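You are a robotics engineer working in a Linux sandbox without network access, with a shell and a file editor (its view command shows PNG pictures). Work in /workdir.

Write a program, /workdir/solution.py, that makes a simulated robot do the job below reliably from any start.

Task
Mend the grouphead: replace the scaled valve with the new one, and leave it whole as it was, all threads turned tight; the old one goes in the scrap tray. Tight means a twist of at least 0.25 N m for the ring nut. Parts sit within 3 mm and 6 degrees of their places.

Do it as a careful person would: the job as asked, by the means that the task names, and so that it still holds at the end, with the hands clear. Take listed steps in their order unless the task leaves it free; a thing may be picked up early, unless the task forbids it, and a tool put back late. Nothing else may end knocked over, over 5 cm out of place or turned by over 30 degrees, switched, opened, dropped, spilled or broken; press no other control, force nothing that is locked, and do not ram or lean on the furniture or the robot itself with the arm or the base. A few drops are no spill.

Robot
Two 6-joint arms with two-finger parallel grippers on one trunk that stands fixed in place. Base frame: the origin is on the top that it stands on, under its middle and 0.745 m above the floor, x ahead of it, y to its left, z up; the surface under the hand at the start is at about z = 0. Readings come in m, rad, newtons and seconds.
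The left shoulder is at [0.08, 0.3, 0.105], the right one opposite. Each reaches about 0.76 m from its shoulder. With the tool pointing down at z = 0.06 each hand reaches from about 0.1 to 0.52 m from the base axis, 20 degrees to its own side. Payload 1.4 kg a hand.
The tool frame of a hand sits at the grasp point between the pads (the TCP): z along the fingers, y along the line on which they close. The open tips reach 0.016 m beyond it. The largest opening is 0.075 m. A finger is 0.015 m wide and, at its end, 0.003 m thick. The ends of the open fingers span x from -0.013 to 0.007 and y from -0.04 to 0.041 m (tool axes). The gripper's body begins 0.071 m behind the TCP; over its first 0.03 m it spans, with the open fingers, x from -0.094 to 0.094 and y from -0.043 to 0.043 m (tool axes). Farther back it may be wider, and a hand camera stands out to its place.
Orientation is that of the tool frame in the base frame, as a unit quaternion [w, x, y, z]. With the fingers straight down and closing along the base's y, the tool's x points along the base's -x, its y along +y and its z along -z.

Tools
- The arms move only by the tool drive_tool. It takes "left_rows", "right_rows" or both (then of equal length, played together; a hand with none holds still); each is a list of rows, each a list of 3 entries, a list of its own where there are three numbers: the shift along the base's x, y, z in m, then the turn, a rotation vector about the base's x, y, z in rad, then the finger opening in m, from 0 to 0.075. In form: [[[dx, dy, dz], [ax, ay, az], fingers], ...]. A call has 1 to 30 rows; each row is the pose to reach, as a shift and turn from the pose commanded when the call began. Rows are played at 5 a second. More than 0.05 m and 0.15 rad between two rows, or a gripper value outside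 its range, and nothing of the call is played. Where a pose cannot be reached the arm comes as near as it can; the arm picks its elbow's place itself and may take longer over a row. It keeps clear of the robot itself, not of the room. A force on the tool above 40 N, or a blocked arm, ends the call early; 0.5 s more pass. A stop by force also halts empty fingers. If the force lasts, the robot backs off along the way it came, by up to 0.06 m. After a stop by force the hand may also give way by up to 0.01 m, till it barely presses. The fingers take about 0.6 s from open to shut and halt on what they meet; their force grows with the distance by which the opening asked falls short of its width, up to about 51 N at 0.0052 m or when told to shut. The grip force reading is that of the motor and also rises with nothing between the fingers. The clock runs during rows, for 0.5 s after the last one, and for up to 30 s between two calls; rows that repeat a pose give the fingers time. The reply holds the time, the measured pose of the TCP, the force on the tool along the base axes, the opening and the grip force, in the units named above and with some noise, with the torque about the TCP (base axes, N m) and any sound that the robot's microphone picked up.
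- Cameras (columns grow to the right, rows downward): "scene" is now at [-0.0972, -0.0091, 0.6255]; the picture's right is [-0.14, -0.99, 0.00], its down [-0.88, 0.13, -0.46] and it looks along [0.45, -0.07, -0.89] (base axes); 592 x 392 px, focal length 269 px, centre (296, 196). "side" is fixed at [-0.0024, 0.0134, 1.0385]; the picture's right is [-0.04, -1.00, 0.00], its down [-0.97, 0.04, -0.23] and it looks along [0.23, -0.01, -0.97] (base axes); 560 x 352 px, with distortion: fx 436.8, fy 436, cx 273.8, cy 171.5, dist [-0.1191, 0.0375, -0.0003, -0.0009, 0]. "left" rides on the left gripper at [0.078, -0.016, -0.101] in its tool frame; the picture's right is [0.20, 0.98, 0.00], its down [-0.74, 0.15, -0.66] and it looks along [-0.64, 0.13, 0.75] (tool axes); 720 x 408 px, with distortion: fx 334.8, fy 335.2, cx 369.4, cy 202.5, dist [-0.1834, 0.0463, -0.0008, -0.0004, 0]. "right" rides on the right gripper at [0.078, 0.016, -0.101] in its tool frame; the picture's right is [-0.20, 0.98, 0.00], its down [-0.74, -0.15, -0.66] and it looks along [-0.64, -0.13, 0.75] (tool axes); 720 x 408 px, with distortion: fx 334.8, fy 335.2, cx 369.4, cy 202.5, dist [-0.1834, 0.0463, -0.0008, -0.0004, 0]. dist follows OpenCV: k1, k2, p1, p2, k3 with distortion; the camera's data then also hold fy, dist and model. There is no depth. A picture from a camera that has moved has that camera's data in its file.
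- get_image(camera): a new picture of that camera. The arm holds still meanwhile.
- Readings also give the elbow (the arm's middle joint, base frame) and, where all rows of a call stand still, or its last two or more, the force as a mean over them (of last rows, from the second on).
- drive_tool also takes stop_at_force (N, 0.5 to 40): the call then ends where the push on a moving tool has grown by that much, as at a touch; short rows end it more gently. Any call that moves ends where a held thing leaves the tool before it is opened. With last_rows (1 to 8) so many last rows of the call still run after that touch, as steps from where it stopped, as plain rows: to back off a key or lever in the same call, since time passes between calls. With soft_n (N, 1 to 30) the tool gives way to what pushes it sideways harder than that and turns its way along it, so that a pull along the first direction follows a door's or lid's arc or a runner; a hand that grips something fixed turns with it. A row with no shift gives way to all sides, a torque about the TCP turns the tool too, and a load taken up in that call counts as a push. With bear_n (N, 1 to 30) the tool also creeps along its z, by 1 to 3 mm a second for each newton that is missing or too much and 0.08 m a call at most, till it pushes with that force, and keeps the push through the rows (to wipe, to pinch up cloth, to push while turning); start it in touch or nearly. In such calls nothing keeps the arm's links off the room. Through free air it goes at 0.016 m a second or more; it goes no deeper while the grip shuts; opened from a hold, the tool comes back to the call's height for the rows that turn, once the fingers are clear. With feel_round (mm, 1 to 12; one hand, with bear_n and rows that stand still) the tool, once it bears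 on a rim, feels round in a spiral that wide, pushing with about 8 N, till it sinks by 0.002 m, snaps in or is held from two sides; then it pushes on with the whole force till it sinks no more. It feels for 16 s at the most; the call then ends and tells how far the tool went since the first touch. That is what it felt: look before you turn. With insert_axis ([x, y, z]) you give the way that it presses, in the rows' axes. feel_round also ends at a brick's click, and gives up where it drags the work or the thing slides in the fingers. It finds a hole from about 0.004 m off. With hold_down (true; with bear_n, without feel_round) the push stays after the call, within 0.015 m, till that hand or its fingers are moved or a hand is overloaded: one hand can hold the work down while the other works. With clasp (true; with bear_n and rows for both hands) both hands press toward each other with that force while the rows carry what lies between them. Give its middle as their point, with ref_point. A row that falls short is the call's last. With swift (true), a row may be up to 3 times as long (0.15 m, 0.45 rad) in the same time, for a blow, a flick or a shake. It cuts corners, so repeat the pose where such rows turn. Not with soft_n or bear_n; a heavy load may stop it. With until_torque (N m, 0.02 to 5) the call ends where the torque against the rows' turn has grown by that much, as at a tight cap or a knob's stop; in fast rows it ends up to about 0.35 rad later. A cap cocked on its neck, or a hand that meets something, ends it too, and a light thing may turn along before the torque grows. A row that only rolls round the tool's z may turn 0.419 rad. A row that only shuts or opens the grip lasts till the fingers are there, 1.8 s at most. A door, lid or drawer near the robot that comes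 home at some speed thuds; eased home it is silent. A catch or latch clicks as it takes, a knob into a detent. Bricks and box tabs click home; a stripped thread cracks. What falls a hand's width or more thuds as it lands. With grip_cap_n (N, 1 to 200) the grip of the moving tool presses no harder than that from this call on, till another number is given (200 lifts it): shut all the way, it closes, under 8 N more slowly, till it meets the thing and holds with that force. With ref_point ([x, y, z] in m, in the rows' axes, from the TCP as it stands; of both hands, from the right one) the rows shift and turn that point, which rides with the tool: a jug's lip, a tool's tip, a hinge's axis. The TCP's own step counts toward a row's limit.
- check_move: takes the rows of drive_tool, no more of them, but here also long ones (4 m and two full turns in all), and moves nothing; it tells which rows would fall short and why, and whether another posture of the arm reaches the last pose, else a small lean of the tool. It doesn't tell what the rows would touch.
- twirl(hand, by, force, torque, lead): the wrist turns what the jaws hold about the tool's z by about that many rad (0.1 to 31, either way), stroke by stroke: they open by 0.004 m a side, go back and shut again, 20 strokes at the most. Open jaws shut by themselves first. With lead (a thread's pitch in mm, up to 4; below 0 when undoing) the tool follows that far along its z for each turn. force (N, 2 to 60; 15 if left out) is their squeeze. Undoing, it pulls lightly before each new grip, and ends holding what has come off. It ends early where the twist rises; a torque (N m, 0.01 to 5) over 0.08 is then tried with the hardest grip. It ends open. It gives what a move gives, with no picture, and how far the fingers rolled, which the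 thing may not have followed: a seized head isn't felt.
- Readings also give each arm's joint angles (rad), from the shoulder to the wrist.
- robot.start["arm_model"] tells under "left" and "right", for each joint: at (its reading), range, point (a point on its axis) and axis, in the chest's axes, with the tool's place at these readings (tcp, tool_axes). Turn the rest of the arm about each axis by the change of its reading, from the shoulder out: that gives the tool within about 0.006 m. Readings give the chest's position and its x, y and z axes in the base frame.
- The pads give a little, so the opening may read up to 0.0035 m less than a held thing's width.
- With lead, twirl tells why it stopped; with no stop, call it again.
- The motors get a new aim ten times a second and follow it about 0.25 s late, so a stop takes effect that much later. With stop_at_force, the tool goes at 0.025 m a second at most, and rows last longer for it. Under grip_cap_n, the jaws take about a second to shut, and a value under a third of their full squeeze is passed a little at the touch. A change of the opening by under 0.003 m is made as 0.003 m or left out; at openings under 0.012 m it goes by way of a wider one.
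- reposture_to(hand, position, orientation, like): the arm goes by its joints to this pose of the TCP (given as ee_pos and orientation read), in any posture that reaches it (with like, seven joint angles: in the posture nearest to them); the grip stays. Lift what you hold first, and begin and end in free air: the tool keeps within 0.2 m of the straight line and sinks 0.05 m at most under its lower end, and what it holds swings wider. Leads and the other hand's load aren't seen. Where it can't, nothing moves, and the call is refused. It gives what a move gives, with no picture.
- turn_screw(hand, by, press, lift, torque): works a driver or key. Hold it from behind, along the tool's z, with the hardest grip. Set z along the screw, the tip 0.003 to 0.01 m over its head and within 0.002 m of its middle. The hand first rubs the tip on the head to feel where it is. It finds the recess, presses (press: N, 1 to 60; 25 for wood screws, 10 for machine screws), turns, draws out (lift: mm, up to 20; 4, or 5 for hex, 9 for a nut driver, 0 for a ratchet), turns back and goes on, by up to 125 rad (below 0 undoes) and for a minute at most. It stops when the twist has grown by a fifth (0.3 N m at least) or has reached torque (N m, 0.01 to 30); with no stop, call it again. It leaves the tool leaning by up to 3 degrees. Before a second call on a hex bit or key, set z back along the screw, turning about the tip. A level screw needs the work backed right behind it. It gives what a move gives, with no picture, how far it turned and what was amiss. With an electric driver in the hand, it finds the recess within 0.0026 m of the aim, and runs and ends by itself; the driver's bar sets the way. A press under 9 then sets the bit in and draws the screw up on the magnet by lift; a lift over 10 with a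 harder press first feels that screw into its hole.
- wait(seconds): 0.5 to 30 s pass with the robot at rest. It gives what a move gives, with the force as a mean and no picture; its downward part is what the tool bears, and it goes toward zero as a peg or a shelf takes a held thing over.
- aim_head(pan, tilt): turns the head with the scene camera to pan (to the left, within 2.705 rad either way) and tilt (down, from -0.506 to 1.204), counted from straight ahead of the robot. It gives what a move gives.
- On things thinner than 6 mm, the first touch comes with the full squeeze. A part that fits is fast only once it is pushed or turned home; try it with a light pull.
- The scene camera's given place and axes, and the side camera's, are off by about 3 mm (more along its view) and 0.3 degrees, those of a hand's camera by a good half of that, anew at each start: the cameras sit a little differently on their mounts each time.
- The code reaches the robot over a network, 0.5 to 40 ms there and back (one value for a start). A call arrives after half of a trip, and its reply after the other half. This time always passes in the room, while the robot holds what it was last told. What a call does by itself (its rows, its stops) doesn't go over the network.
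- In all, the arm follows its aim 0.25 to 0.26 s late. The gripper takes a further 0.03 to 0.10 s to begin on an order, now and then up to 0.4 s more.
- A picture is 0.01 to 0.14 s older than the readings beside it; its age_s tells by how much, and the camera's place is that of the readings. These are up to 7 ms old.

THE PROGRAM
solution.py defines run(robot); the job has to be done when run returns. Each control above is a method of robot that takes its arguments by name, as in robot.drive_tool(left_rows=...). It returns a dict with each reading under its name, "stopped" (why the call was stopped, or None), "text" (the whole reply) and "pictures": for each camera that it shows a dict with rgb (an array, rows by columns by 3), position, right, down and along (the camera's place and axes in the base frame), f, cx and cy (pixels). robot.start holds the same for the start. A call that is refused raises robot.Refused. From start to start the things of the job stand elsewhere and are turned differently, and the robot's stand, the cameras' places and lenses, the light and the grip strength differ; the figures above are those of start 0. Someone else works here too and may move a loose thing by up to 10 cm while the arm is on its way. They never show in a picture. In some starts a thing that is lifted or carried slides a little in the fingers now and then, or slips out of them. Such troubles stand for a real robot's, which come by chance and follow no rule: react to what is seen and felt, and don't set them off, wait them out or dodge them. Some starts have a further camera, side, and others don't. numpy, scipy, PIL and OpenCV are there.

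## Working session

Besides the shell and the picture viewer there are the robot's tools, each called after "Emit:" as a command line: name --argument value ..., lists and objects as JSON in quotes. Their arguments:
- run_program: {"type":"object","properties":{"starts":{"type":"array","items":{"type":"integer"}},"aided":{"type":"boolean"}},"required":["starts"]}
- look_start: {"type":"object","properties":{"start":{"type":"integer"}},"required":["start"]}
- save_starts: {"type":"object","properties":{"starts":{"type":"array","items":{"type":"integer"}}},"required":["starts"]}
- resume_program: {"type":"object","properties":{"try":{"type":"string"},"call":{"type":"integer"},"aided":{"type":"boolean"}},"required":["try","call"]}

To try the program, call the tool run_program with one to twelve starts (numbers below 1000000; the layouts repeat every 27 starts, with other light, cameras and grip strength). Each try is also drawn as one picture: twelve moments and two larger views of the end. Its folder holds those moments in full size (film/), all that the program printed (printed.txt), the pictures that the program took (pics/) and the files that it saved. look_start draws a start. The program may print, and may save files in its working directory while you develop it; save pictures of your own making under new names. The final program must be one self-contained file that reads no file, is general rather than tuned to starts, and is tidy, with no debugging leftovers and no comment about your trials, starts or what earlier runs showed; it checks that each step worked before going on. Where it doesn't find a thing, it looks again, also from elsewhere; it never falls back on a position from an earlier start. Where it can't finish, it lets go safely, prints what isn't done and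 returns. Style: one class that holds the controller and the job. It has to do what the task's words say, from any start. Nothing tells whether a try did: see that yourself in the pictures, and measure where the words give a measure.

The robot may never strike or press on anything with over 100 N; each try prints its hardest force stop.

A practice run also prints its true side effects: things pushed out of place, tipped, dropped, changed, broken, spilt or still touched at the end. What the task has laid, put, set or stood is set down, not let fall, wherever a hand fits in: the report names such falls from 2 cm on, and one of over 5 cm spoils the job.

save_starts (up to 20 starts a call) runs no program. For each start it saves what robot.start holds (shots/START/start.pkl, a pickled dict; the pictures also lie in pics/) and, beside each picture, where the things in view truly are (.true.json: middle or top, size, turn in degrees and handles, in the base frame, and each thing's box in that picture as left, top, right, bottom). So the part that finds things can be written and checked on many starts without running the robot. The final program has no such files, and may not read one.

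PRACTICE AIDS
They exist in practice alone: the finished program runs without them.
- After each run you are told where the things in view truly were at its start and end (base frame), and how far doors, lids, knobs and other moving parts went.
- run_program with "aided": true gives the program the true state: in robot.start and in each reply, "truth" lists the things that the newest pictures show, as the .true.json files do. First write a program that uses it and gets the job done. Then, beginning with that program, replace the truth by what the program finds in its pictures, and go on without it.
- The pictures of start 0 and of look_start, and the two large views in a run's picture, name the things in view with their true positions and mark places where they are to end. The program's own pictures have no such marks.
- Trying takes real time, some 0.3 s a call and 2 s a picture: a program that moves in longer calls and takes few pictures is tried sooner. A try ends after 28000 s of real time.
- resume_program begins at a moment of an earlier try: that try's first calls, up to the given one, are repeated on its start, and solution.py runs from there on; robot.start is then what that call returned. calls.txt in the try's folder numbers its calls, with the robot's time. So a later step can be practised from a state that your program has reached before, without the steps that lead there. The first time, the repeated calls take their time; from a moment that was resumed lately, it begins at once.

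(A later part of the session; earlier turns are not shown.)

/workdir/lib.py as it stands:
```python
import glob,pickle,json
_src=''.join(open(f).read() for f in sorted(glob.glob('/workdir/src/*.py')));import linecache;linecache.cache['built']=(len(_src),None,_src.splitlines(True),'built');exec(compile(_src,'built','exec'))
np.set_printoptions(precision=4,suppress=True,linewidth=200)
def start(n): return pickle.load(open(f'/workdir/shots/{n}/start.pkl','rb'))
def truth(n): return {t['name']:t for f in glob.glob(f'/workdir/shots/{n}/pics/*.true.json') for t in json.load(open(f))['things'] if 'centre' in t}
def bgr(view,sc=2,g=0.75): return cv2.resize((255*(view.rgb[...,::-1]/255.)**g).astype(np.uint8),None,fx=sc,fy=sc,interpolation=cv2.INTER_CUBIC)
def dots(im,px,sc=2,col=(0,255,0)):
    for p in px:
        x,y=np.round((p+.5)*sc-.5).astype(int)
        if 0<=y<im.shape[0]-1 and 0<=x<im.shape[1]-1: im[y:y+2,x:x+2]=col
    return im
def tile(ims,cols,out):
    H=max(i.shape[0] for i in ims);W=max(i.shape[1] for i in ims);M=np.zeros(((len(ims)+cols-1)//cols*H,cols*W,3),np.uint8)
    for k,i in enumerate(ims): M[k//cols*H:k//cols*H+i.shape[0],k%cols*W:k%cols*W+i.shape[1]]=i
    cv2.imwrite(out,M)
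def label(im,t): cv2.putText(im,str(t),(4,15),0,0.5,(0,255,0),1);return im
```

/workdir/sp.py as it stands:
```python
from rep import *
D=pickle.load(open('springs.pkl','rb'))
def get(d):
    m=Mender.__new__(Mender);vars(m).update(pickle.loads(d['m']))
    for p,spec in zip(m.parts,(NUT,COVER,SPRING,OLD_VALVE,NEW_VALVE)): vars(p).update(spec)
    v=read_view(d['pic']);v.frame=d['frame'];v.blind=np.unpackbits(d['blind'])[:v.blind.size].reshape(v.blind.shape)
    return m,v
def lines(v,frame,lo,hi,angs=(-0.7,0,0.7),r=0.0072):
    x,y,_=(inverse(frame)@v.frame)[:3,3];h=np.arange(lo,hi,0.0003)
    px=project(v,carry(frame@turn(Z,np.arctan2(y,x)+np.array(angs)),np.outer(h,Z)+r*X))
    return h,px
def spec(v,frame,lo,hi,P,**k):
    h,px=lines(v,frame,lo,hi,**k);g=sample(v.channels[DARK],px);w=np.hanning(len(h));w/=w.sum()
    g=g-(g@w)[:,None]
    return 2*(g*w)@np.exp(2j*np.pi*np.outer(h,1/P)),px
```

```bash
cd /workdir; cat src/f_find.py src/g_handle.py
```

```text
    # ---- finding the parts

    def resting(self, part, point, heading, tilt):
        """The pose of a part that is tilted from upright and rests at a point's level with its middle over it."""
        frame = turn(Z, heading) @ turn(Y, tilt) @ rise(-part.height / 2)
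        lowest = min(frame[2, 3] + z * np.cos(tilt) - radius * abs(np.sin(tilt))
                     for bottom, top, radius, _ in part.sections for z in (bottom, top))
        return pose(point - lowest * Z) @ frame

    def fit_part(self, view, part, guess):
        """Refine a guess of a part's pose with a picture; its merit grows with the edges that bear it out."""
        frame, cov = guess.frame, np.diag([0] * 6 + [0.0003 / part.sections[-1][2], 0.0007 / part.height]) ** 2
        cov[:6, :6] = guess.cov
        outline = self.unhidden(lambda eye: part_outline(part, eye), frame, but=part)
        body = lambda s: inverse(view.frame) @ displaced(part, frame, s), outline
        fit = fit_edges(view, [body], np.zeros(8), cov, 1.0)
        count, found = fit.count[0], fit.found[0]
        merit = (found + 2.5 * count * fit.strength[0]) / (count + 15) - 0.006 * fit.surprise ** 2
        return Record(frame=displaced(part, frame, fit.mean[:6]), merit=guess.merit + merit, seen=found / (count + 5),
                      cov=fit.cov[:6, :6] + np.diag([0.0007] * 3 + [0.01] * 3) ** 2)

    def guess(self, part, point, heading, tilt):
        level = point * [1, 1, 0] + self.ground(point) * Z
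        return Record(frame=self.resting(part, level, heading, tilt), merit=0.0,
                      cov=np.diag([0.006, 0.006, 0.004, 0.1, 0.1, 0.2]) ** 2)

    def identify(self, part, views, point):
        """The pose near a point, among all ways of resting, that the pictures bear out best."""
        solids = self.fixtures() + self.loose_things(but=part)

        def free(guess):
            return distance(solids, middle_of(part, guess.frame)[None])[0] > 0.001

        def best(count, guesses, views):
            for view in views:
                guesses = [self.fit_part(view, part, guess) for guess in guesses if free(guess)]
            return sorted(filter(free, guesses), key=lambda guess: -guess.merit)[:count]

        def anew(result, along):
            x, y, z = result.frame[:3, 2]
            tilt = min({tilt for _, tilt in ways}, key=lambda tilt: abs(np.cos(tilt) - z))
            return self.guess(part, middle_of(part, result.frame @ rise(along)), np.arctan2(y, x), tilt)

        headings = np.arange(0, np.pi if part is self.spring else 2 * np.pi, np.pi / 6)
        on_end = [(0, 0), (0, np.pi)] if part is self.nut or part is self.cover else [(0, 0)]
        ways = on_end + [(heading, max(part.rests)) for heading in headings]
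        results = []
        for spot in point + 0.017 * np.vstack([0 * X, ROUND[::6, :3, 0]]):
            if not results or results[0].merit < 1.15:
                results = best(10, results + best(10, [self.guess(part, spot, *way) for way in ways], views[:1]), [])
        results = best(3, [anew(result, 0.0) for result in results], views)
        results += best(1, [anew(result, along) for result in results for along in (-0.005, 0.0, 0.005)], views[::-1])
        return max(results + [self.guess(part, point, 0, 0)], key=lambda result: result.merit)

    def clues(self, part):
        """Places to search: where the head camera sees brass or a change, where the part was, and the hidden ones."""
        view = self.overview()
        if part.sections[-1][3] == BRASS:
            image = np.median(view.channels[BRASS]) - view.channels[BRASS] - 0.2
        else:
            change = np.log(view.rgb + 12) - np.log(self.scene.rgb + 12)
            image = np.abs(cv2.GaussianBlur(change, (0, 0), 0.9) - cv2.GaussianBlur(change, (0, 0), 8)).max(2) - 0.07
        known = [solid for arm in self.arms for solid in self.arm_solids(arm)] + self.part_solids(but=part)
        known += [cylinder(self.grouphead(), 0, 0, 0.085, 0.105, 0.023), self.leaflet_solid()]
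        heat, cells = self.from_above(view, np.clip(image, 0, 0.3) * (blanked(view, known, 0.004).blind == 0), 0.025)
        heat = cv2.GaussianBlur(np.nan_to_num(heat), (0, 0), 5) * (distance([box(self.board, *BOARD)], cells) < 0.17)
        peaks = (heat > 0.004) & (heat == cv2.dilate(heat, np.ones((21, 21))))
        promise = heat[peaks] * np.exp(-length((cells[peaks] - part.last_seen)[:, :2]) / 0.2)
        points = list(cells[peaks][np.argsort(-promise)[:4]]) + [np.r_[part.last_seen[:2], 0.025]]
        cells = cells[::15, ::15].reshape(-1, 3)
        cells = cells[length(cells - self.board[:3, 3]) < 0.16]
        cells = cells[distance(self.fixtures(), cells + 0.01 * Z) > 0.004]
        hidden = cells[~in_sight(self.fixtures() + self.loose_things(but=part), cells, view.frame[:3, 3], 0.01, 0.004)]
        return points + sorted(hidden, key=lambda cell: length(cell - part.last_seen))

    def shows_coils(self, view):
        """Whether light steel is seen across the spring's width, rather than a stem in the dark bore."""
        head = self.grouphead()
        x, y, _ = (inverse(head) @ view.frame)[:3, 3]
        sides = head @ turn(Z, np.arctan2(y, x) + np.array([-0.85, 0, 0.85]))
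        coils = project(view, carry(sides, np.linspace((0.007, 0, 0.002), (0.007, 0, 0.015), 30) + MOUTH_TOP * Z))
        rim = project(view, carry(head, circle(MOUTH_TOP * Z, 0.0155, ANY, 0.002)[:, :3]))
        colour, light = (np.median(sample(view.channels[kind], coils), 1).min() for kind in (BRASS, DARK))
        light -= np.median(sample(view.channels[DARK], rim))
        return colour > -0.35 and light > -0.25 and not unseen(view, coils).any()

    def on_stack(self, part, views):
        """The pose in which a part is seen on the grouphead's mouth, and how well it is seen.

        It may sit high, and with pictures from two sides it is also sought hanging askew.
        """
        seat, mouth = self.seat(part), self.grouphead() @ rise(MOUTH_TOP)
        if part is self.spring and any(map(self.shows_coils, views)):
            return seat, 1.0
        ways = [(height, np.eye(4)) for height in np.arange(0.02 if part is self.spring else 0.0, 0.045, 0.01)]
        if len(views) > 1:
            ways += [(0.025, tilt) for tilt in mouth @ ROUND[::4] @ turn(Y, 0.5) @ inverse(mouth)]
        best = Record(frame=seat, merit=0.0)
        for height, tilt in ways:
            guess = Record(frame=tilt @ seat @ rise(height), merit=0.0,
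                           cov=np.diag([0.001 + 0.15 * height] * 2 + [0.004] + [0.03 + 6 * height] * 2 + [0.01]) ** 2)
            for view in views:
                guess = self.fit_part(view, part, guess)
            if guess.merit > best.merit and guess.frame[2, 3] > seat[2, 3] - 0.006:
                best = guess
        likeness = 0.25 if part is self.cover else 0.0  # the bare mouth has edges much like the cover's
        return best.frame, best.merit / max(len(views), 1.2) - likeness

    def seated(self, part, frame):
        offset = middle_of(part, frame) - middle_of(part, self.seat(part))
        return length(offset) < 0.005 and frame[2, 2] > np.cos(0.15)

    def near(self, part, point):
        """The pose in which a part is seen resting near a point, and how well it is seen."""
        views = list(self.views_of(point, (0.22, 0.18)))
        best = self.identify(part, views, point)
        return best.frame, best.merit / max(len(views), 1.2)

    def sightings(self, part):
        mouth = self.grouphead()[:3, 3] + 0.125 * Z
        if length((part.last_seen - mouth)[:2]) < 0.05:
            yield self.on_stack(part, list(self.views_of(mouth, (0.19, 0.17))))
        for point in self.clues(part):
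            yield self.near(part, point)

    def find(self, part):
        """Search for a part whose place is not known, passing over places where it was twice missed."""
        best, most = None, 0.6
        for frame, merit in self.sightings(part):
            if merit > most and sum(length(middle_of(part, frame) - miss) < 0.01 for miss in part.missed_at) < 2:
                best, most = frame, merit
            if most > 0.85 or (best is not None and self.seated(part, best)):
                break
        if best is None:
            part.missed_at = []
            raise RuntimeError(f'the {part.name} is not to be seen')
        part.frame, part.fitted = best, self.seated(part, best)

    def lose(self, part, frame):
        part.frame, part.fitted, part.last_seen = None, False, middle_of(part, frame)

    def give_up_place(self, part, frame):
        part.missed_at.append(middle_of(part, frame))
        self.lose(part, frame)

    def confirm(self, part, view):
        """Check and refine a loose part's pose from close by."""
        guess = Record(frame=part.frame, merit=0.0, cov=np.diag([0.002, 0.002, 0.001, 0.02, 0.02, 0.06]) ** 2)
        result = self.fit_part(view, part, guess)
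        if result.seen < 0.45:
            self.lose(part, part.frame)
            raise RuntimeError(f'the {part.name} is no longer where it was')
        part.frame = result.frame

    def fit_held(self, arm, view, swing):
        """Fit the held part in a picture, supposing that it has swung by about an angle between the pads."""
        tool = self.tool(arm)
        pads = tool @ rise(0.005)
        frame = pads @ turn(Y, swing) @ inverse(pads) @ tool @ arm.in_hand
        along, closing = frame[:3, 2], tool[:3, 1]
        across, lever = np.cross(closing, along), np.cross(closing, middle_of(arm.held, frame) - pads[:3, 3])
        modes = np.array([[*0.003 * along, 0, 0, 0], [*0.0015 * across, 0, 0, 0], [*0.0005 * closing, 0, 0, 0],
                          (0.08 if swing else 0.04) * np.r_[lever, closing], [0, 0, 0, *0.01 * across]])
        return self.fit_part(view, arm.held, Record(frame=frame, merit=0.0, cov=modes.T @ modes))

    def measure_held(self, arm, view, swings=(0.0,)):
        """See how the held part has slid or swung between the fingers."""
        result = max((self.fit_held(arm, view, swing) for swing in swings), key=lambda result: result.merit)
        if result.seen > 0.4:
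            arm.in_hand = inverse(self.tool(arm)) @ result.frame


    # ---- handling the parts

    def station(self, part, frames=None, cost=0.0):
        """Poses at which a part may be taken or left, by default its seat, with the way up from them."""
        seat = frames is None
        frames = np.reshape(self.seat(part) if seat else frames, (-1, 4, 4))
        lift = 0.04
        if length((frames[0] - self.grouphead())[:2, 3]) < 0.025:
            tops = [other.seat + other.height for other in self.parts if other.fitted and other is not part]
            lift = max(max(tops + [MOUTH_TOP]) + 0.008 - frames[0, 2, 3], 0.02)
        return Record(frames=frames, cost=np.zeros(len(frames)) + cost, lift=lift, seat=seat, margin=0.0)

    def free_spots(self, part, tilt=0.0):
        """Places on the board or beside it where a part can stand, or lie in any direction, clear of everything."""
        across = np.r_[np.arange(-0.2, 0.21, 0.04), -0.31, 0.31]
        spots = carry(self.board, np.array(list(product(np.arange(-0.095, 0.07, 0.04), across, [0.0]))))
        spots[:, 2] = [self.ground(spot) for spot in spots]
        gap = distance(self.fixtures() + self.loose_things(but=part), spots + 0.01 * Z)
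        cost = 2 * np.exp(-(gap - 0.04) / 0.015) + (spots[:, 2] < BOARD_TOP)
        chosen = []
        for i in np.argsort(cost):
            apart = not tilt or all(length(spots[i] - spots[j]) > 0.1 for j in chosen)
            chosen += [i] * bool(gap[i] > 0.035 and spots[i, 2] <= BOARD_TOP and apart)
        ways = list(product(chosen, np.arange(8 if tilt else 1) * np.pi / 4))
        frames = [self.resting(part, spots[i], heading, tilt) for i, heading in ways]
        return self.station(part, frames, [cost[i] for i, _ in ways])

    def tray_spots(self, part):
        """Poses in which a part lies in the middle of the tray, or nearly lies."""
        if self.tray is None:
            self.tray = self.seek('scrap tray', self.find_tray, self.snap('scene'))
        middle = carry(self.tray, TRAY_FLOOR * Z[None])[0]
        ways = np.array(list(product(np.arange(12) * np.pi / 6, (0.8, 1.05, 1.3))))
        return self.station(part, [self.resting(part, middle, *way) for way in ways], 2 * (1.3 - ways[:, 1]))

    def rate_station(self, arm, station, grips, openings, solids, taking):
        """The cost of each grip at each pose of a station, with the fingers open and shut, and the tool's poses.

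        It is less where the hand is upright, where its camera looks down, and for a grip not yet tried in this step.
        """
        tools, solids = station.frames[:, None] @ grips, widened(solids, station.margin)
        series = rise(np.array([0, station.lift])) @ tools[:, :, None]
        cost = station.cost[:, None] + 0.5 * np.arccos(np.clip(-tools[..., 2, 2], -1, 1)) ** 2
        cost += (30 if taking else 1) * tools[..., 2, 1] ** 2
        cost += (8 if station.seat else 2) * np.maximum((tools @ arm.mount)[..., 2, 2] + 0.45, 0) ** 2
        for opening, poses in zip(openings, (series, series[:, :, :1])):
            worth = cost < station.cost[:, None] + 5
            cost[worth] += self.rate(arm, poses[worth], min(opening, OPEN), solids) / 2
            cost[~worth] = np.inf
        for tool in self.tried * taking:
            cost += np.exp(-(((tools - tool) * [4, 4, 4, 50]) ** 2).sum((-2, -1)))
        return cost, tools

    def grips(self, part, source, goal):
        """Ways to grip a part, each all round its axis, with the least that they can cost, cheapest first.

        The hand is drawn back from a slender lying part just so far that the fingertips clear the ground.
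        """
        options, leans = [], np.r_[0.09, 0.18, 0.27, np.arange(0.36, np.pi, 0.1)]
        tilts = [np.arccos(np.clip(station.frames[:, 2, 2], -1, 1)) for station in (source, goal)]
        resting = rise(-self.ground(middle_of(part, source.frames[0]))) @ source.frames[0]
        for (rank, (height, width)), lean in product(enumerate(part.holds), np.r_[0, leans, -leans]):
            pitches = np.array([np.abs(abs(lean) - tilt).min() for tilt in tilts])
            inward = 0.008 * np.sin(lean) ** 4 * np.sign(part.height / 2 - height)
            frames = rise(height + inward) @ ROUND @ turn(Y, -lean) @ DOWNWARD
            tool = min(resting @ frames, key=lambda tool: tool[2, 2])
            lowest = (carry(tool, FINGER_BALLS[:, :3])[:, 2] - FINGER_BALLS[:, 3]).min()
            wider = lathe_solids(np.eye(4), [shape for shape in part.sections if shape[2] > width / 2 + 0.001])
            for tip_gap in (0.0015, 0.005) if lowest < 0.0015 else (None,):
                back = 0.0 if tip_gap is None else (tip_gap - lowest) / max(-tool[2, 2], 0.1)
                fingers = carry(frames[0] @ rise(-back), FINGER_BALLS[:, :3] + width / 2 * Y)
                fouled = (distance(wider, fingers) < FINGER_BALLS[:, 3] + 0.0005).any()
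                if pitches.max() > 1.65 or back > 0.0168 or fouled:
                    continue
                for margin, cramped in ((0.030, 0.0), (0.014, 1.2)):
                    extra = 0.6 * rank + 150 * back + 0.4 * np.sin(lean) ** 2 + 0.05 * lean ** 2 + cramped
                    options.append(Record(frames=frames @ rise(-back), width=width, gape=min(OPEN, width + margin),
                                          tip_gap=tip_gap, extra=extra, least=extra + 0.5 * pitches @ pitches))
        return sorted(options, key=lambda option: option.least)

    def plan(self, part, source, goal):
        """The best arm and grip to take a part from one station to another, and the cost from each pose."""
        best = Record(cost=np.inf)
        costs = np.full(len(source.frames), np.inf)
        around = [self.surroundings(arm, but=part) for arm in self.arms]
        for grip, (arm, solids) in product(self.grips(part, source, goal), zip(self.arms, around)):
            if grip.least + source.cost.min() + goal.cost.min() >= best.cost:
                break
            taking, tools = self.rate_station(arm, source, grip.frames, (grip.gape, grip.width), solids, True)
            if taking.min() < np.inf:
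                openings = grip.width + RELEASE, grip.width
                leaving, _ = self.rate_station(arm, goal, grip.frames, openings, solids, False)
                costs = np.minimum(costs, taking.min(1) + leaving.min() + grip.extra)
                if costs.min() < best.cost:
                    index = np.unravel_index(taking.argmin(), taking.shape)
                    best = Record(cost=costs.min(), arm=arm, tool=tools[index], in_hand=inverse(grip.frames[index[1]]),
                                  width=grip.width, gape=grip.gape, tip_gap=grip.tip_gap)
        best.costs = costs
        return best

    def destinations(self, part, goal):
        """The goal, then free places from which a new grip leads there, then any free places."""
        yield goal
        for tilt in part.rests:
            stops = self.free_spots(part, tilt)
            stops.cost = self.plan(part, stops, goal).costs
            yield stops
        for tilt in part.rests:
            yield self.free_spots(part, tilt)

    def tool_at(self, near, in_hand, frame):
        """The tool pose, turned least from a near one, that has a held part's foot and axis at a pose."""
        rotation = aligned(near[:3, :3] @ in_hand[:3, 2], frame[:3, 2]) @ near[:3, :3]
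        return pose(frame[:3, 3] - rotation @ in_hand[:3, 3], rotation)

    def lower(self, arm, tool):
        """Go down to a pose and a little beyond, or until something bears. Returns the height left.

        A halt well above the pose may be mere friction, so it is tried once more with a longer step.
        """
        height, halted = self.miss(arm, tool)[2], False
        for _ in range(20):
            aim, before = max(height - 0.006, -0.004) - 0.004 * halted, height
            self.nudge(arm, rise(aim) @ tool, free=False)
            height = self.miss(arm, tool)[2]
            slow = before - height < 0.0012
            if height < -0.002 or (aim <= -0.004 and height < 0.001) or (slow and (halted or height < 0.004)):
                break
            halted = slow
        return height

    def feel_round(self, arm, radius):
        """Circle with a light downward push, so that a part that rests on a rim drops in."""
        angles = np.linspace(0, 6 * np.pi, 31)
        radii = radius * np.sin(angles / 6)
        shifts = np.stack([radii * np.cos(angles), radii * np.sin(angles), np.full(len(angles), -0.004)], 1)
        self.follow(arm, self.joints_for(arm, pose(shifts) @ self.tool(arm)), free=False)

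    def let_go(self, arm, opening, lift):
        """Open the fingers and rise clear."""
        self.relax(arm)
        tool, arm.held = self.tool(arm), None
        self.squeeze(arm, min(opening, OPEN))
        self.glide(arm, rise(lift) @ tool)

    def take(self, part, source, plan):
        """Pick a part up."""
        arm = plan.arm
        self.rest(self.other(arm))
        arm.opening = plan.gape
        view = self.arrive(arm, rise(source.lift) @ plan.tool, source.seat)
        if not source.seat:
            part.frame = plan.tool @ plan.in_hand
            self.confirm(part, view)
        frame = self.seat(part) if part.fitted else part.frame
        tool = self.tool_at(plan.tool, plan.in_hand, frame)
        self.settle(arm, rise(min(0.025, source.lift)) @ tool, 0.002)
        self.tried.append(tool)
        if plan.tip_gap is None:
            self.settle(arm, tool)
        else:
            self.settle(arm, rise(0.007) @ tool, 0.0015)
            frame = rise(self.lower(arm, rise(-plan.tip_gap - 0.002) @ tool) - 0.003) @ frame
        self.relax(arm)
        blocked = self.miss(arm, tool)[2] > 0.007
        if blocked or abs(self.squeeze(arm, 0.0, grip_cap_n=part.squeeze) - plan.width) > 0.004:
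            self.give_up_place(part, frame)
            self.let_go(arm, plan.gape, source.lift)
            raise RuntimeError(f'the fingers missed the {part.name}')
        tool = self.tool(arm)
        in_hand = inverse(tool) @ frame
        arm.in_hand = pose(in_hand[:3, 3] * [1, 0, 1], aligned(Z, unit(in_hand[:3, 2] * [1, 0, 1])))
        arm.held, arm.width = part, plan.width
        part.fitted, part.frame, part.missed_at = False, None, []
        self.glide(arm, rise(source.lift) @ tool, free=False)

    def leave(self, arm, wanted):
        """Set the held part down at a station, or on a free place if its grip allows no more, and let go."""
        part, grips, solids = arm.held, ROUND @ inverse(arm.in_hand), self.surroundings(arm)
        for goal in self.destinations(part, wanted):
            cost, tools = self.rate_station(arm, goal, grips, (arm.width + RELEASE, arm.width), solids, False)
            if cost.min() < np.inf:
                break
        else:
            raise RuntimeError(f'the {part.name} cannot be set down as it is held')
        index = np.unravel_index(cost.argmin(), cost.shape)
        tool = tools[index]
        view = self.arrive(arm, rise(goal.lift + 0.008 * length(tool[:2, 2])) @ tool, goal.seat)
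        self.measure_held(arm, view)
        if goal.seat:
            self.settle(arm, rise(goal.lift) @ self.tool_at(tool, arm.in_hand, self.seat(part)), 0.003)
            self.measure_held(arm, self.look(arm))
        frame = self.seat(part) if goal.seat else goal.frames[index[0]]
        if self.in_tray(part, frame) and not self.tray_stays(view):
            raise RuntimeError('the scrap tray has been moved')
        tool = self.tool_at(tool, arm.in_hand, frame)
        self.settle(arm, rise(goal.lift - 0.003 if goal.seat else 0.008) @ tool, 0.0008 if goal.seat else 0.002)
        height = self.lower(arm, tool)
        for radius in (0.0035, 0.0045, 0.006):
            if goal.seat and height > 0.003:
                self.feel_round(arm, radius)
                height = self.lower(arm, pose(self.miss(arm, tool) * [1, 1, 0]) @ tool)
        if height > (part.guided if goal.seat else 0.010):
            self.glide(arm, rise(goal.lift) @ tool, free=False)
            self.rest(arm)  # over the bare table, even a wide swing can be told from the background
            self.measure_held(arm, self.look(arm), 0.14 * np.arange(-12, 13))
            part.balked += 1
            raise RuntimeError(f'the {part.name} does not go down')
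        part.frame, part.fitted = pose(self.miss(arm, tool) * [1, 1, 0]) @ frame, goal.seat
        self.let_go(arm, arm.width + RELEASE, goal.lift)
        if goal.seat:
            self.squeeze(arm, OPEN)
            seen, merit = self.on_stack(part, [self.look(arm)])
            if merit < 0.55 or not self.seated(part, seen):
                self.lose(part, frame)

    def in_tray(self, part, frame):
        if self.tray is None or frame is None:
            return False
        place = carry(inverse(self.tray), middle_of(part, frame)[None])[0]
        return (np.abs(place[:2]) + 0.008 < TRAY[1][:2]).all()

    def holder(self, part):
        return next((arm for arm in self.arms if arm.held is part), None)

    def transfer(self, part, wanted):
        """Bring a part to a station, or on its way where no single grip leads there."""
        if self.holder(part) is not None:
            return self.leave(self.holder(part), wanted)
        ends = [np.eye(4)] + [rise(part.height) @ turn(X, np.pi)] * (part is self.spring)
        source = self.station(part, None if part.fitted else part.frame @ np.array(ends))
        for margin in (0.0,) if source.seat else (0.003, 0.0, -0.004):  # in a corner the fingers may brush past things
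            source.margin = margin
            for goal in self.destinations(part, wanted):
                plan = self.plan(part, source, goal)
                if plan.cost < np.inf:
                    self.take(part, source, plan)
                    return self.leave(plan.arm, goal)
        self.give_up_place(part, source.frames[0])
        raise RuntimeError(f'no arm can move the {part.name}')

    def bring(self, part, goal, arrived):
        """Handle a part until it has arrived, searching for it whenever it is lost."""
        for _ in range(5):
            if self.holder(part) is None and part.frame is None and not part.fitted:
                self.find(part)
            if self.holder(part) is None and arrived():
                return
            self.transfer(part, goal(part))
        raise RuntimeError(f'the {part.name} does not stay where it is put')
```

```bash
cd /workdir; cat src/h_job.py; sed -n 300,352p built.py
```

```text
    # ---- the ring nut

    def plan_strokes(self):
        """The arm and the tool poses round the nut, relative to its seat, that give the longest strokes."""
        options, headings = [], np.arange(-np.pi, np.pi, 0.1)
        for arm, lean in product(self.arms, np.arange(0, 0.45, 0.07)):
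            away = self.seat(self.nut)[:3, 3] - arm.chain.offsets[0]
            grip = rise(self.nut.holds[0][0]) @ turn(Y, -lean) @ DOWNWARD
            grips = turn(Z, np.arctan2(away[1], away[0]) + headings) @ grip
            tools = pose(self.grouphead()[:3, 3]) @ rise(self.nut.seat + np.array([0, 0.012])) @ grips[:, None]
            cost = self.rate(arm, tools, OPEN, self.surroundings(arm, but=self.nut))
            fine = (cost < np.inf) & (np.abs(self.joints_for(arm, tools)[:, 0, 5]) < 1.75)
            for run in np.split(np.arange(len(fine)), np.flatnonzero(~fine)):
                run = run[fine[run]]
                if len(run) > 8:
                    options.append((len(run) * 0.1 - 6 * lean, arm, grips[run]))
        if not options:
            raise RuntimeError('no arm can turn the ring nut')
        return max(options, key=lambda option: option[0])[1:]

    def on_nut(self, grips):
        return pose(self.seat(self.nut)[:3, 3]) @ grips

    def over_nut(self, arm, grips):
        """A tool pose clear above the nut, at the middle of the stroke, leaning as little as the reach allows."""
        tools = rise(0.045) @ self.on_nut(grips[len(grips) // 2]) @ turn(Y, -np.arange(0, 0.8, 0.05))
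        return tools[np.argmax(joint_room(arm.chain, self.joints_for(arm, tools)) > 0.04)]

    def swing(self, arm, grips, index):
        """Swing the open fingers round the nut to one of the grips."""
        now = length(turn_between(grips, self.tool(arm))).argmin()
        way = np.linspace(now, index, abs(index - now) + 1).round().astype(int)
        self.follow(arm, self.joints_for(arm, self.on_nut(grips[way])))

    def reach_nut(self, arm, grips):
        self.rest(self.other(arm))
        arm.opening = OPEN
        self.arrive(arm, self.over_nut(arm, grips), True)
        self.glide(arm, self.on_nut(grips[len(grips) // 2]))

    def leave_nut(self, arm, grips):
        self.swing(arm, grips, len(grips) // 2)
        self.glide(arm, self.over_nut(arm, grips))

    def regrip_nut(self, arm, grips, squeeze):
        """Shut the fingers on the nut at the first of the grips."""
        self.swing(arm, grips, 0)
        self.look(arm)
        self.settle(arm, self.on_nut(grips[0]))
        self.relax(arm)
        self.squeeze(arm, 0.0, grip_cap_n=squeeze)
        self.check_nut(arm)

    def check_nut(self, arm):
        if abs(self.reading[arm.name + '_opening'] - self.nut.holds[0][1]) > 0.004:
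            raise RuntimeError('the ring nut is not between the fingers')

    def stroke(self, arm, angle, sink=0.0, **options):
        """Turn the held nut along its thread. False if the robot ended the stroke early."""
        first, axis = self.tool(arm), pose(self.seat(self.nut)[:3, 3])
        angles = np.linspace(0, angle, int(abs(angle) / 0.1) + 2)[1:]
        tools = rise(angles * PITCH / (2 * np.pi) - sink) @ axis @ turn(Z, angles) @ inverse(axis) @ first
        whole = self.follow(arm, self.joints_for(arm, tools), free=False, **options)
        turned = (turn_between(first, self.tool(arm))[2] - angle / 2 + np.pi) % (2 * np.pi) - np.pi + angle / 2
        self.nut.loosened = np.clip(self.nut.loosened + turned * PITCH / (2 * np.pi), 0, THREAD)
        self.cov[HEAD, HEAD] += np.diag([0.001, 0.001, 0.02]) ** 2
        self.check_nut(arm)
        return whole

    def rises(self, arm, pull):
        """Try the held nut with a light pull, given as a height to aim at."""
        tool = self.tool(arm)
        self.glide(arm, rise(pull) @ tool, free=False)
        risen = self.miss(arm, tool)[2]
        self.glide(arm, tool, free=False)
        self.relax(arm)
        return risen > 0.0035

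    def unscrew(self):
        """Undo the nut until a light pull lifts it."""
        arm, grips = self.plan_strokes()
        self.reach_nut(arm, grips)
        pull = 0.007
        for _ in range(25):
            self.regrip_nut(arm, grips, self.nut.squeeze)
            self.stroke(arm, 0.1 * (len(grips) - 1))
            free = False
            if self.nut.loosened >= THREAD:
                free, pull = self.rises(arm, pull), min(pull + 0.002, 0.012)
            self.squeeze(arm, OPEN)
            if free:
                return self.leave_nut(arm, grips)
        raise RuntimeError('the ring nut does not come off')

    def tighten(self, arm, grips):
        """Turn the nut on in small steps with the hardest grip. True once it bears the twist."""
        self.regrip_nut(arm, grips[max(0, len(grips) // 2 - 5):], 200)
        first, axis, twists = self.tool(arm), pose(self.seat(self.nut)[:3, 3]), [0.0]
        for angle in np.arange(0.03, 0.8, 0.03):
            self.follow(arm, self.joints_for(arm, axis @ turn(Z, -angle) @ inverse(axis) @ first[None]), free=False)
            twists.append(self.reading[arm.name + '_ft_torque'][2])
            if min(twists[-2:]) > TIGHT:
                break
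        self.check_nut(arm)
        self.relax(arm)
        self.squeeze(arm, OPEN)
        return min(twists[-2:]) > TIGHT

    def screw_down(self):
        """Run the nut down its thread and tighten it. It stays loose if it jams early or never gets to an end."""
        arm, grips = self.plan_strokes()
        grips, angle, jams = grips[::-1], 0.1 * (len(grips) - 1), 0
        self.reach_nut(arm, grips)
        for _ in range(int(2 * np.pi * (THREAD / PITCH + 3) / angle) + 3):
            self.regrip_nut(arm, grips, self.nut.squeeze)
            whole = self.stroke(arm, -angle, 0.0015, until_torque=0.3)
            self.squeeze(arm, OPEN)
            jams = 0 if whole else jams + 1
            self.tight = not whole and self.nut.loosened < PITCH and self.tighten(arm, grips)
            if self.tight or jams > 2:
                break
        self.leave_nut(arm, grips)

    # ---- the job

    def survey(self):
        """Find the things from above, and learn each arm's errors from a few looks at the grouphead."""
        view = read_view(self.robot.start['pictures']['scene'])
        self.board = self.seek('grouphead', self.find_board, view)
        self.leaflet = self.find_leaflet(view)
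        self.tray = self.find_tray(view)
        for arm in self.arms:
            list(self.views_of(carry(self.board, 0.11 * Z[None])[0], (0.3, 0.25), [arm]))
        self.new_valve.last_seen = carry(self.board, np.array([(*SOCKETS[0], 0)]))[0]
        self.scene = self.overview()
        if self.leaflet is None:
            self.leaflet = self.find_leaflet(self.scene)
        self.find(self.new_valve)

    def take_off(self, part):
        """Take a part off the grouphead and stand it on the board."""
        def off():
            return not part.fitted and length((middle_of(part, part.frame) - self.grouphead()[:3, 3])[:2]) > 0.03
        self.bring(part, self.free_spots, off)

    def scrap(self, part):
        """Lay a part in the tray, and see that it lies there."""
        def lies_there():
            if self.in_tray(part, part.frame):
                part.frame, merit = self.near(part, middle_of(part, part.frame))
                if merit < 0.6:
                    self.lose(part, part.frame)
                    raise RuntimeError(f'the {part.name} is not seen in the tray')
            return self.in_tray(part, part.frame)
        self.bring(part, self.tray_spots, lies_there)

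    def put_in(self, part):
        """Put a part on its seat. If it keeps balking, set it aside and see to the one beneath it."""
        stack = [other for other in self.parts[::-1] if other.seat <= part.seat and other is not self.old_valve]
        if part.balked > 1:
            self.take_off(part)
            part.balked = 0
            for beneath in stack[-2:-1]:
                self.lose(beneath, self.seat(beneath))
        for other in stack:
            self.bring(other, self.station, lambda: other.fitted)

    def back_off(self):
        """After a mishap, open the fingers that hold nothing and rise clear."""
        for arm in self.arms:
            if arm.held is None and arm.opening == 0:
                self.squeeze(arm, OPEN if self.reading[arm.name + '_opening'] > 0.03 else 0.04)
            if not arm.resting and self.clearance(arm, arm.joints, self.obstacles()) < 0.015:
                ways = rise(np.array([0.04, 0.03, 0.02, 0.01, 0.0])) @ self.tool(arm)
                self.glide(arm, ways[np.argmax(joint_room(arm.chain, self.joints_for(arm, ways)) > 0)], free=False)

    def persist(self, step, *parts):
        """Do a step, taking it up again after each mishap. False if it keeps failing."""
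        self.tried = []
        for attempt in range(ATTEMPTS):
            try:
                if attempt:
                    self.back_off()
                step(*parts)
                return True
            except (RuntimeError, ValueError, self.robot.Refused) as mishap:
                print('Mishap:', mishap)
        return False

    def withdraw(self):
        """Set down whatever is still held, and put both arms aside."""
        self.back_off()
        for arm in self.arms:
            if arm.held is not None:
                self.leave(arm, self.free_spots(arm.held))
        for arm in self.arms:
            self.rest(arm)

    def mend(self):
        """Do the steps in their order, and put the top together anew if the nut does not get tight."""
        parts = self.nut, self.cover, self.spring
        opening = [('undo the ring nut', self.unscrew),
                   *((f'take off the {part.name}', self.take_off, part) for part in parts)]
        exchange = [('scrap the scaled valve', self.scrap, self.old_valve),
                    ('fit the new valve', self.put_in, self.new_valve)]
        closing = [*((f'fit the {part.name}', self.put_in, part) for part in parts[::-1]),
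                   ('tighten the ring nut', self.screw_down)]
        steps, repeats = [('find the things', self.survey)] + opening + exchange + closing, 2
        while steps and self.persist(*steps[0][1:]):
            steps.pop(0)
            if not steps and not self.tight and repeats:
                steps, repeats = opening + closing, repeats - 1
        self.persist(self.withdraw)
        if self.tight:
            print('The grouphead is mended.')
        else:
            print('Not done:', '; '.join(step[0] for step in steps or closing[-1:]))


def run(robot):
    Mender(robot).mend()
    for into, half in solids:
        half = half + margin
        if len(half) == 2:
            corners = np.vstack([circle(z * Z, half[0], ANY, half[0] / 2)[:, :3] for z in (-half[1], half[1])])
        else:
            corners = half * np.array(list(product((-1, 1), repeat=3)))
        paint(view, blind, carry(inverse(into @ view.frame), corners))
    return Record(**{**vars(view), 'blind': blind})


def line(first, last, outward, kind, step):
    first, last = np.array(first, float), np.array(last, float)
    count = max(1, round(length(last - first) / step))
    points = first + (np.arange(count)[:, None] + 0.5) / count * (last - first)
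    return np.hstack([points, np.tile(np.r_[unit(last - first), outward, kind], (count, 1))])


def circle(centre, radius, kind, step):
    count = max(8, round(2 * np.pi * radius / step))
    outward = spin(np.outer(np.arange(count) * 2 * np.pi / count, Z))[:, :, 0]
    return np.hstack([centre + radius * outward, np.cross(Z, outward), outward, np.full((count, 1), kind)])


def block_outline(low, high, rounding, eye, kind, step):
    """The silhouette of a block with rounded edges."""
    corners, axes, edges = (np.array(low) + rounding, np.array(high) - rounding), np.eye(3), []
    for k, side_i, side_j in product(range(3), (0, 1), (0, 1)):
        i, j = (k + 1) % 3, (k + 2) % 3
        first = corners[0].copy()
        first[i], first[j] = corners[side_i][i], corners[side_j][j]
        last = first + axes[k] * (corners[1] - corners[0])
        out_i, out_j = axes[i] * (2 * side_i - 1), axes[j] * (2 * side_j - 1)
        bearing = (eye - first) @ (out_i + 1j * out_j)
        for angle in np.angle(bearing) + np.array([-1, 1]) * np.arccos(min(1, rounding / abs(bearing))):
            if np.cos(angle) > 0 and np.sin(angle) > 0:
                outward = out_i * np.cos(angle) + out_j * np.sin(angle)
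                edges.append(line(first + rounding * outward, last + rounding * outward, outward, kind, step))
    return np.vstack(edges + [np.zeros((0, 10))])


def lathe_solids(frame, sections):
    return [cylinder(frame, 0, 0, bottom, top, radius) for bottom, top, radius, _ in sections]


def lathe_outline(sections, eye, step):
    """The silhouette of a turned part, given as (bottom, top, radius, kind) sections along z."""
    edges, away = [], length(eye[:2])
    for bottom, top, radius, kind in sections:
        if away > 1.1 * radius:
            for angle in np.arctan2(eye[1], eye[0]) + np.array([-1, 1]) * np.arccos(radius / away):
                outward = np.array([np.cos(angle), np.sin(angle), 0])
                edges.append(line(radius * outward + bottom * Z, radius * outward + top * Z, outward, kind, step))
        for height, sign in ((bottom, -1), (top, 1)):
```

```bash
cd /workdir; cat rep.py; cat faults.py; cat harness.py | head -150; python - <<'E'
from sp import *
import collections
print(D[0].keys())
print(collections.Counter(d['l'].split()[0] if d['l'].split() else '' for d in D))
for d in D[:30]: print(d['run'],d['n'],d['c'].round(3),d['l'][:150])
E
```

```text
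from harness import *
_logs={}
def rdir(run): return glob.glob('/workdir/runs/%03d_start%s'%(run if isinstance(run,tuple) else (run,'*')))[0]
def log(run):
    if run not in _logs:
        if len(_logs)>1: _logs.clear()
        _logs[run]=pickle.load(open(rdir(run)+'/log.pkl','rb'))
    return _logs[run]
def looks(run): return sorted(int(f[-7:-4]) for f in glob.glob(rdir(run)+'/look*.pkl'))
def state(run,n,cls=Mender):
    d=pickle.load(open(rdir(run)+f'/look{n:03d}.pkl','rb'));m=cls.__new__(cls);vars(m).update(d)
    for p,spec in zip(m.parts,(NUT,COVER,SPRING,OLD_VALVE,NEW_VALVE)): vars(p).update(spec,height=spec['sections'][0][0]+spec['sections'][-1][1])
    r=log(run)[n][2];v=read_view(r['pictures'][d['arm']]);arm=None
    if d['arm']!='scene':
        arm=m.arms[d['arm']=='right'];m.cover_hand(arm,v);v.frame=m.camera(arm,m.mean)
    m.truth={t['name']:t for x in log(run)[:n+1] for t in x[2].get('truth',[]) or [] if 'centre' in t}
    return m,arm,v
def world(m,p):
    b=m.truth['white parts board']['centre'];return carry(m.board,(np.array(p)-[b[0]+0.015,b[1],0])[None])[0]
def where(m,arm,part):
    return m.tool(arm)@arm.in_hand if arm.held is part else m.seat(part) if part.fitted else part.frame
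def crop(v,c,sc,half):
    x0,y0=np.round(c).astype(int)-half
    im=np.pad(v.rgb,((300,300),(300,300),(0,0)))[y0+300:y0+300+2*half,x0+300:x0+300+2*half]
    return bgr(Record(rgb=im),sc),np.array([x0,y0])
def zoom(v,frame,sections,sc=5,half=70,draw=True):
    im,o=crop(v,project(v,carry(frame,np.array([[0,0,sections[-1][1]/2]])))[0],sc,half)
    if draw:
        e=lathe_outline(sections,(inverse(frame)@v.frame)[:3,3],0.001);dots(im,project(v,carry(frame,e[:,:3]))-o,sc)
    return im
def cases():
    """(run, look, part index) for the close views of fallen parts"""
    import re
    for s in(2,5,7,21):
        run=(18,s);L=open(rdir(run)+'/printed.txt').read().split('\n');k=[i for i,l in enumerate(L) if 'truth ring nut' in l][-1];p=-1
        for l in L[k:]:
            if 'truth' in l: p+=1
            if 'look' in l: yield run,int(l.split()[1]),p
def step(run,n,cls=Mender):
    d=pickle.load(open(rdir(run)+f'/step{n:03d}.pkl','rb'));m=cls.__new__(cls);vars(m).update(d);m.tried=[]
    for p,spec in zip(m.parts,(NUT,COVER,SPRING,OLD_VALVE,NEW_VALVE)): vars(p).update(spec)
    return m
from harness import *
class Faulty(Dbg):
    faults=[];cur=None
    def persist(s,step,*parts):
        s.cur=step.__name__;return super().persist(step,*parts)
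    def due(s,kind,name):
        for f in Faulty.faults:
            if f[:3]==(kind,s.cur,name): Faulty.faults.remove(f);print('FAULT',f);return f
    def drop(s,arm):
        for o in (min(OPEN,arm.width+0.012),0.0):
            s.take_reading(s.robot.drive_tool(**{arm.name+'_rows':[[[0,0,0],[0,0,0],o]]*3}))
        s.check_hold(arm)
    def glide(s,arm,tool,*a,**k):
        if arm.held is not None and s.lifting and s.due('lift',arm.held.name):
            now=s.tool(arm);super().glide(arm,rise(min(0.03,tool[2,3]-now[2,3]))@now,*a,**k);s.drop(arm)
        return super().glide(arm,tool,*a,**k)
    lifting=False
    def take(s,part,source,plan):
        s.lifting=True
        try: super().take(part,source,plan)
        finally: s.lifting=False
        if s.due('high',part.name): s.drop(plan.arm)
    def arrive(s,arm,tool,at):
        v=super().arrive(arm,tool,at)
        if arm.held is not None and s.due('carry',arm.held.name): s.drop(arm)
        return v
    def bring(s,part,goal,arrived):
        f=s.due('shift',part.name)
        if f: part.frame=pose([*f[3],0])@part.frame
        f=s.due('tray',part.name)
        if f: s.tray=pose([*f[3],0])@s.tray
        f=s.due('head',part.name)
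        if f: s.mean[HEAD]+=f[3]
        return super().bring(part,goal,arrived)
    def put_in(s,part):
        if s.due('neg',part.name):
            views=list(s.views_of(s.grouphead()[:3,3]+0.125*Z,(0.19,0.17)));print('NEG');s.on_stack(part,views)
        super().put_in(part)
    def screw_down(s):
        super().screw_down()
        if s.due('loose',None): s.tight=False
N,C,SP,OV,NV='ring nut','valve cover','valve spring','scaled valve','new valve'
def go(robot,table):
    S=int(os.getcwd().split('start')[-1].split('_')[0]);Faulty.faults=list(table.get(S,[]));play(robot,cls=Faulty)
from lib import *
import time,copy,traceback,os
class Tap:
    """logs all calls"""
    def __init__(s,robot):
        s.r=robot;s.start=robot.start;s.Refused=robot.Refused;s.log=[('start',{},robot.start)];s.truth={};s.note(robot.start);s.n=0;s.hook=None
    def note(s,r):
        for t in r.get('truth',[]) or []:
            if 'centre' in t: s.truth[t['name']]=t
    def __getattr__(s,name):
        def f(**k):
            if s.hook: s.hook(name,k)
            r=getattr(s.r,name)(**k);s.log.append((name,k,r));s.note(r);s.n+=1
            x=[l for l in r['text'].split('\n') if l and not l.startswith(('left_','right_','chest','head','clock','taken','left joints','right joints'))]
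            if x: print('   !!',s.n,name,x)
            return r
        return f
def mm(v): return np.round(np.asarray(v)*1000,1)
def tilt(f): return int(round(np.degrees(np.arccos(np.clip(f[2,2],-1,1)))))
_fit_edges=fit_edges;LAST=[None]
import lib
def _spy(*a,**k):
    LAST[0]=_fit_edges(*a,**k);return LAST[0]
lib.fit_edges=_spy;lib.ATTEMPTS=6
class Dbg(Mender):
    def snap(s,camera):
        v=super().snap(camera)
        if camera=='scene': s.keep('look%03d'%s.robot.n,arm='scene')
        return v
    def look(s,arm):
        before=s.tool(arm);v=super().look(arm);after=s.tool(arm);f=LAST[0]
        print(f'  look {s.robot.n} {arm.name} ok={v.tracked} found',f.found,f.share.round(2),'jump',mm(after[:3,3]-before[:3,3]),np.degrees(turn_between(before,after)).round(1),'head',mm(s.mean[HEAD]))
        s.keep('look%03d'%s.robot.n,arm=arm.name);return v
    def keep(s,name,**k):
        d={a:b for a,b in vars(s).items() if a!='robot'};d['n']=s.robot.n;d.update(k);d['reading']={a:b for a,b in s.reading.items() if a!='pictures'}
        if d['scene'] is not None: d['scene']=Record(rgb=d['scene'].rgb.astype(np.uint8)) if name.startswith('step') else None
        pickle.dump(d,open(name+'.pkl','wb'))
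    def load(s,f):
        d=pickle.load(open(f,'rb'));vars(s).update(d);s.robot.n=d['n']
        s.tried=[]
        if s.scene is not None: s.scene.rgb=s.scene.rgb.astype(np.float32)
        for p,spec in zip(s.parts,(NUT,COVER,SPRING,OLD_VALVE,NEW_VALVE)): vars(p).update(spec)
    def plan(s,part,source,goal):
        t=time.time();p=super().plan(part,source,goal)
        if p.cost<np.inf: print(f' plan {part.name}: {p.arm.name} cost {p.cost:.2f} lean {180-tilt(p.in_hand)} pitch {180-tilt(p.tool)} gape {p.gape:.3f} tip {p.tip_gap} inhand',mm(p.in_hand[:3,3]),f'{time.time()-t:.1f}s')
        else: print(' plan',part.name,'none',f'{time.time()-t:.1f}s')
        return p
    def settle(s,arm,tool,*a):
        n=s.robot.n;super().settle(arm,tool,*a);print(f'  settle {s.robot.n} n={s.robot.n-n} miss',mm(s.miss(arm,tool)))
    def lower(s,arm,tool,*a,**k):
        n=s.robot.n;r=super().lower(arm,tool,*a,**k);print(f' lower {s.robot.n} {arm.held.name if arm.held else None} n={s.robot.n-n} miss',mm(s.miss(arm,tool)),'F',s.reading[arm.name+'_ft_force']);return r
    def stroke(s,arm,angle,*a,**k):
        z=s.tool(arm)[2,3];r=super().stroke(arm,angle,*a,**k);R=s.reading
        print(f'  stroke {s.robot.n} {angle:.2f} whole {r} loos {s.nut.loosened*1000:.2f} dz {(s.tool(arm)[2,3]-z)*1000:.1f} F',R[arm.name+'_ft_force'],'T',R[arm.name+'_ft_torque']);return r
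    def rises(s,arm,pull):
        r=super().rises(arm,pull);print('  rises',r);return r
    def tighten(s,arm,grips):
        n=s.robot.n;r=super().tighten(arm,grips);print(' tighten',r,'loos',mm(s.nut.loosened),[x[2][arm.name+'_ft_torque'][2] for x in s.robot.log[n-s.robot.n:] if x[0]=='drive_tool'][-16:]);return r
    def versus(s,part,frame):
        t=s.robot.truth.get(part.name);b=s.robot.truth.get('white parts board')
        if not t or not b: return f'tilt {tilt(frame)}'
        b=b['centre'];w=carry(s.board,(np.array(t['centre'])-[b[0]+0.015,b[1],0])[None])[0]
        return f"err {mm(middle_of(part,frame)-w)} tilt {tilt(frame)}/{t['tilt']}"
    def near(s,part,point):
        t=time.time();f,m=super().near(part,point);print(f' near {s.robot.n} {part.name}',mm(point),f'merit {m:.2f}',mm(middle_of(part,f)),s.versus(part,f),f'{time.time()-t:.0f}s');return f,m

    def on_stack(s,part,views):
        f,m=super().on_stack(part,views);print(f' on_stack {s.robot.n} {part.name} views {len(views)} merit {m:.2f}',mm((f-s.seat(part))[:3,3]),s.versus(part,f));return f,m

    def confirm(s,part,view):
        old=part.frame
        try: super().confirm(part,view)
        finally: print(f' confirm {s.robot.n} {part.name} {LAST[0].found[0]:.0f}/{LAST[0].count[0]:.0f} moved',mm(LAST[0].mean[:3]),'before',s.versus(part,old),'after',s.versus(part,part.frame) if part.frame is not None else '')
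    def fit_held(s,arm,view,swing):
        old=s.tool(arm)@arm.in_hand;r=super().fit_held(arm,view,swing)
        if not swing or r.seen>0.5: print(f' held {s.robot.n} {arm.held.name} seen {r.seen:.2f} foot',mm((r.frame-old)[:3,3]),'before',s.versus(arm.held,old),'after',s.versus(arm.held,r.frame))
        return r
    skip=0
    def persist(s,step,*parts):
        if s.skip>0: s.skip-=1;return True
        print('== step',s.robot.n,step.__name__,*[p.name for p in parts]);s.keep('step%03d'%s.robot.n);return super().persist(step,*parts)
    def back_off(s):
        s.keep('step%03d'%s.robot.n);super().back_off()
def guard(tap,f):
    import contextlib
    with open('dbg.txt','w',buffering=1) as out,contextlib.redirect_stdout(out):
        try: f()
        except Exception: print('CRASH',traceback.format_exc())
    pickle.dump(tap.log,open('log.pkl','wb'))
    L=[l[:110] for l in open('dbg.txt').read().split('\n') if l.startswith(('Mishap','CRASH','Not done','The group')) or 'leant' in l]
    print('\n'.join(L[:9]+L[9:][-1:]))



def play(robot,resume={},cls=Dbg):
    """resume: start -> (run, call, steps to skip)"""
    S=int(os.getcwd().split('start')[-1].split('_')[0])
    if S in resume:
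        robot.start=start(S);tap=Tap(robot);m=cls(tap);run,n,skip=resume[S]
        m.load(glob.glob(f'/workdir/runs/{run:03d}_start{S}*/step{n:03d}.pkl')[0]);m.skip=skip;tap.log+=[('skipped',{},{})]*n
    else: tap=Tap(robot);m=cls(tap)
    guard(tap,m.mend)
dict_keys(['run', 'n', 'l', 'pic', 'blind', 'frame', 'm', 'c', 'tilt', 't'])
Counter({'near': 232, 'on_stack': 209, '==': 97, 'confirm': 60})
(24, 102) 130 [0.354 0.129 0.098] == step 127 take_off valve spring
(24, 102) 147 [0.337 0.249 0.031] == step 144 scrap scaled valve
(24, 102) 204 [0.337 0.249 0.031]  on_stack 204 new valve views 1 merit 0.48 [-5.4  0.6 10.5] err [-1.6  0.1 10.2] tilt 8/0
(24, 102) 206 [0.337 0.249 0.031]  on_stack 208 new valve views 2 merit 0.76 [2.  3.6 0.6] err [1.3 1.9 0.6] tilt 3/0
(24, 102) 208 [0.337 0.249 0.031]  on_stack 208 new valve views 2 merit 0.76 [2.  3.6 0.6] err [1.3 1.9 0.6] tilt 3/0
(24, 102) 283 [0.337 0.249 0.031]  confirm 283 valve spring 46/60 moved [0.7 0.3 0.4] before err [ 0.2  0.1 -1. ] tilt 0/0 after err [ 0.9  0.4 -0.6] tilt 1/0
(24, 102) 309 [0.352 0.13  0.098]  on_stack 309 valve spring views 1 merit 1.00 [0. 0. 0.] err [ 2.1 -0.7 -0. ] tilt 0/0
(24, 105) 152 [0.303 0.076 0.098] == step 149 take_off valve spring
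(24, 105) 170 [0.288 0.196 0.031] == step 167 scrap scaled valve
(24, 106) 119 [0.308 0.075 0.098] == step 116 take_off valve spring
(24, 106) 137 [0.291 0.195 0.031] == step 134 scrap scaled valve
(24, 106) 210 [0.291 0.195 0.031]  on_stack 210 new valve views 1 merit 0.81 [ 6.7 -4.2 41. ] err [ 4.7 -4.7 40.9] tilt 4/0
(24, 106) 213 [0.291 0.195 0.031]  on_stack 215 new valve views 2 merit 1.02 [0.4 0.2 1.3] err [0.4 1.1 1.3] tilt 1/0
(24, 106) 215 [0.291 0.195 0.031]  on_stack 215 new valve views 2 merit 1.02 [0.4 0.2 1.3] err [0.4 1.1 1.3] tilt 1/0
(24, 106) 218 [0.291 0.195 0.031]  confirm 218 valve spring 57/60 moved [ 1.1 -0.2  0.6] before err [ 0.5  0.5 -1. ] tilt 0/0 after err [ 1.6  0.3 -0.4] tilt 1/0
(24, 106) 245 [0.307 0.075 0.098]  on_stack 245 valve spring views 1 merit 1.00 [0. 0. 0.] err [1.2 0.6 0. ] tilt 0/0
(24, 107) 123 [0.3   0.029 0.098] == step 120 take_off valve spring
(24, 107) 141 [0.284 0.149 0.031] == step 138 scrap scaled valve
(24, 107) 221 [0.284 0.149 0.031]  on_stack 221 new valve views 1 merit 0.58 [-2.5 -7.8 39.9] err [ 3.8 -8.4 39.2] tilt 12/0
(24, 107) 224 [0.284 0.149 0.031]  on_stack 226 new valve views 2 merit 0.95 [ 3.3 -1.6  2. ] err [1.2 0.2 1.9] tilt 3/0
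(24, 107) 226 [0.284 0.149 0.031]  on_stack 226 new valve views 2 merit 0.95 [ 3.3 -1.6  2. ] err [1.2 0.2 1.9] tilt 3/0
(24, 107) 228 [0.284 0.149 0.031]  confirm 228 valve spring 55/60 moved [0.9 0.3 0.5] before err [ 0.1 -0.2 -1. ] tilt 0/0 after err [ 1.1  0.1 -0.5] tilt 0/0
(24, 107) 256 [0.3   0.029 0.098]  on_stack 256 valve spring views 1 merit 1.00 [0. 0. 0.] err [0.3 0.8 0. ] tilt 0/0
(24, 56) 171 [0.298 0.119 0.098] == step 168 take_off valve spring
(24, 56) 191 [0.284 0.239 0.031] == step 188 scrap scaled valve
(24, 56) 289 [0.284 0.239 0.031]  on_stack 289 new valve views 1 merit 0.66 [-0.  -0.2  2.5] err [-0.6  0.2  2.5] tilt 1/0
(24, 56) 292 [0.284 0.239 0.031]  confirm 292 valve spring 58/60 moved [0.7 0.4 0.5] before err [-0.3 -0.  -1. ] tilt 0/0 after err [ 0.4  0.3 -0.5] tilt 1/0
(24, 56) 317 [0.297 0.12  0.098]  on_stack 317 valve spring views 1 merit 1.00 [0. 0. 0.] err [ 1.3 -0.3  0. ] tilt 0/0
(24, 59) 123 [0.3   0.075 0.098] == step 120 take_off valve spring
(24, 59) 143 [0.284 0.196 0.031] == step 140 scrap scaled valve
```

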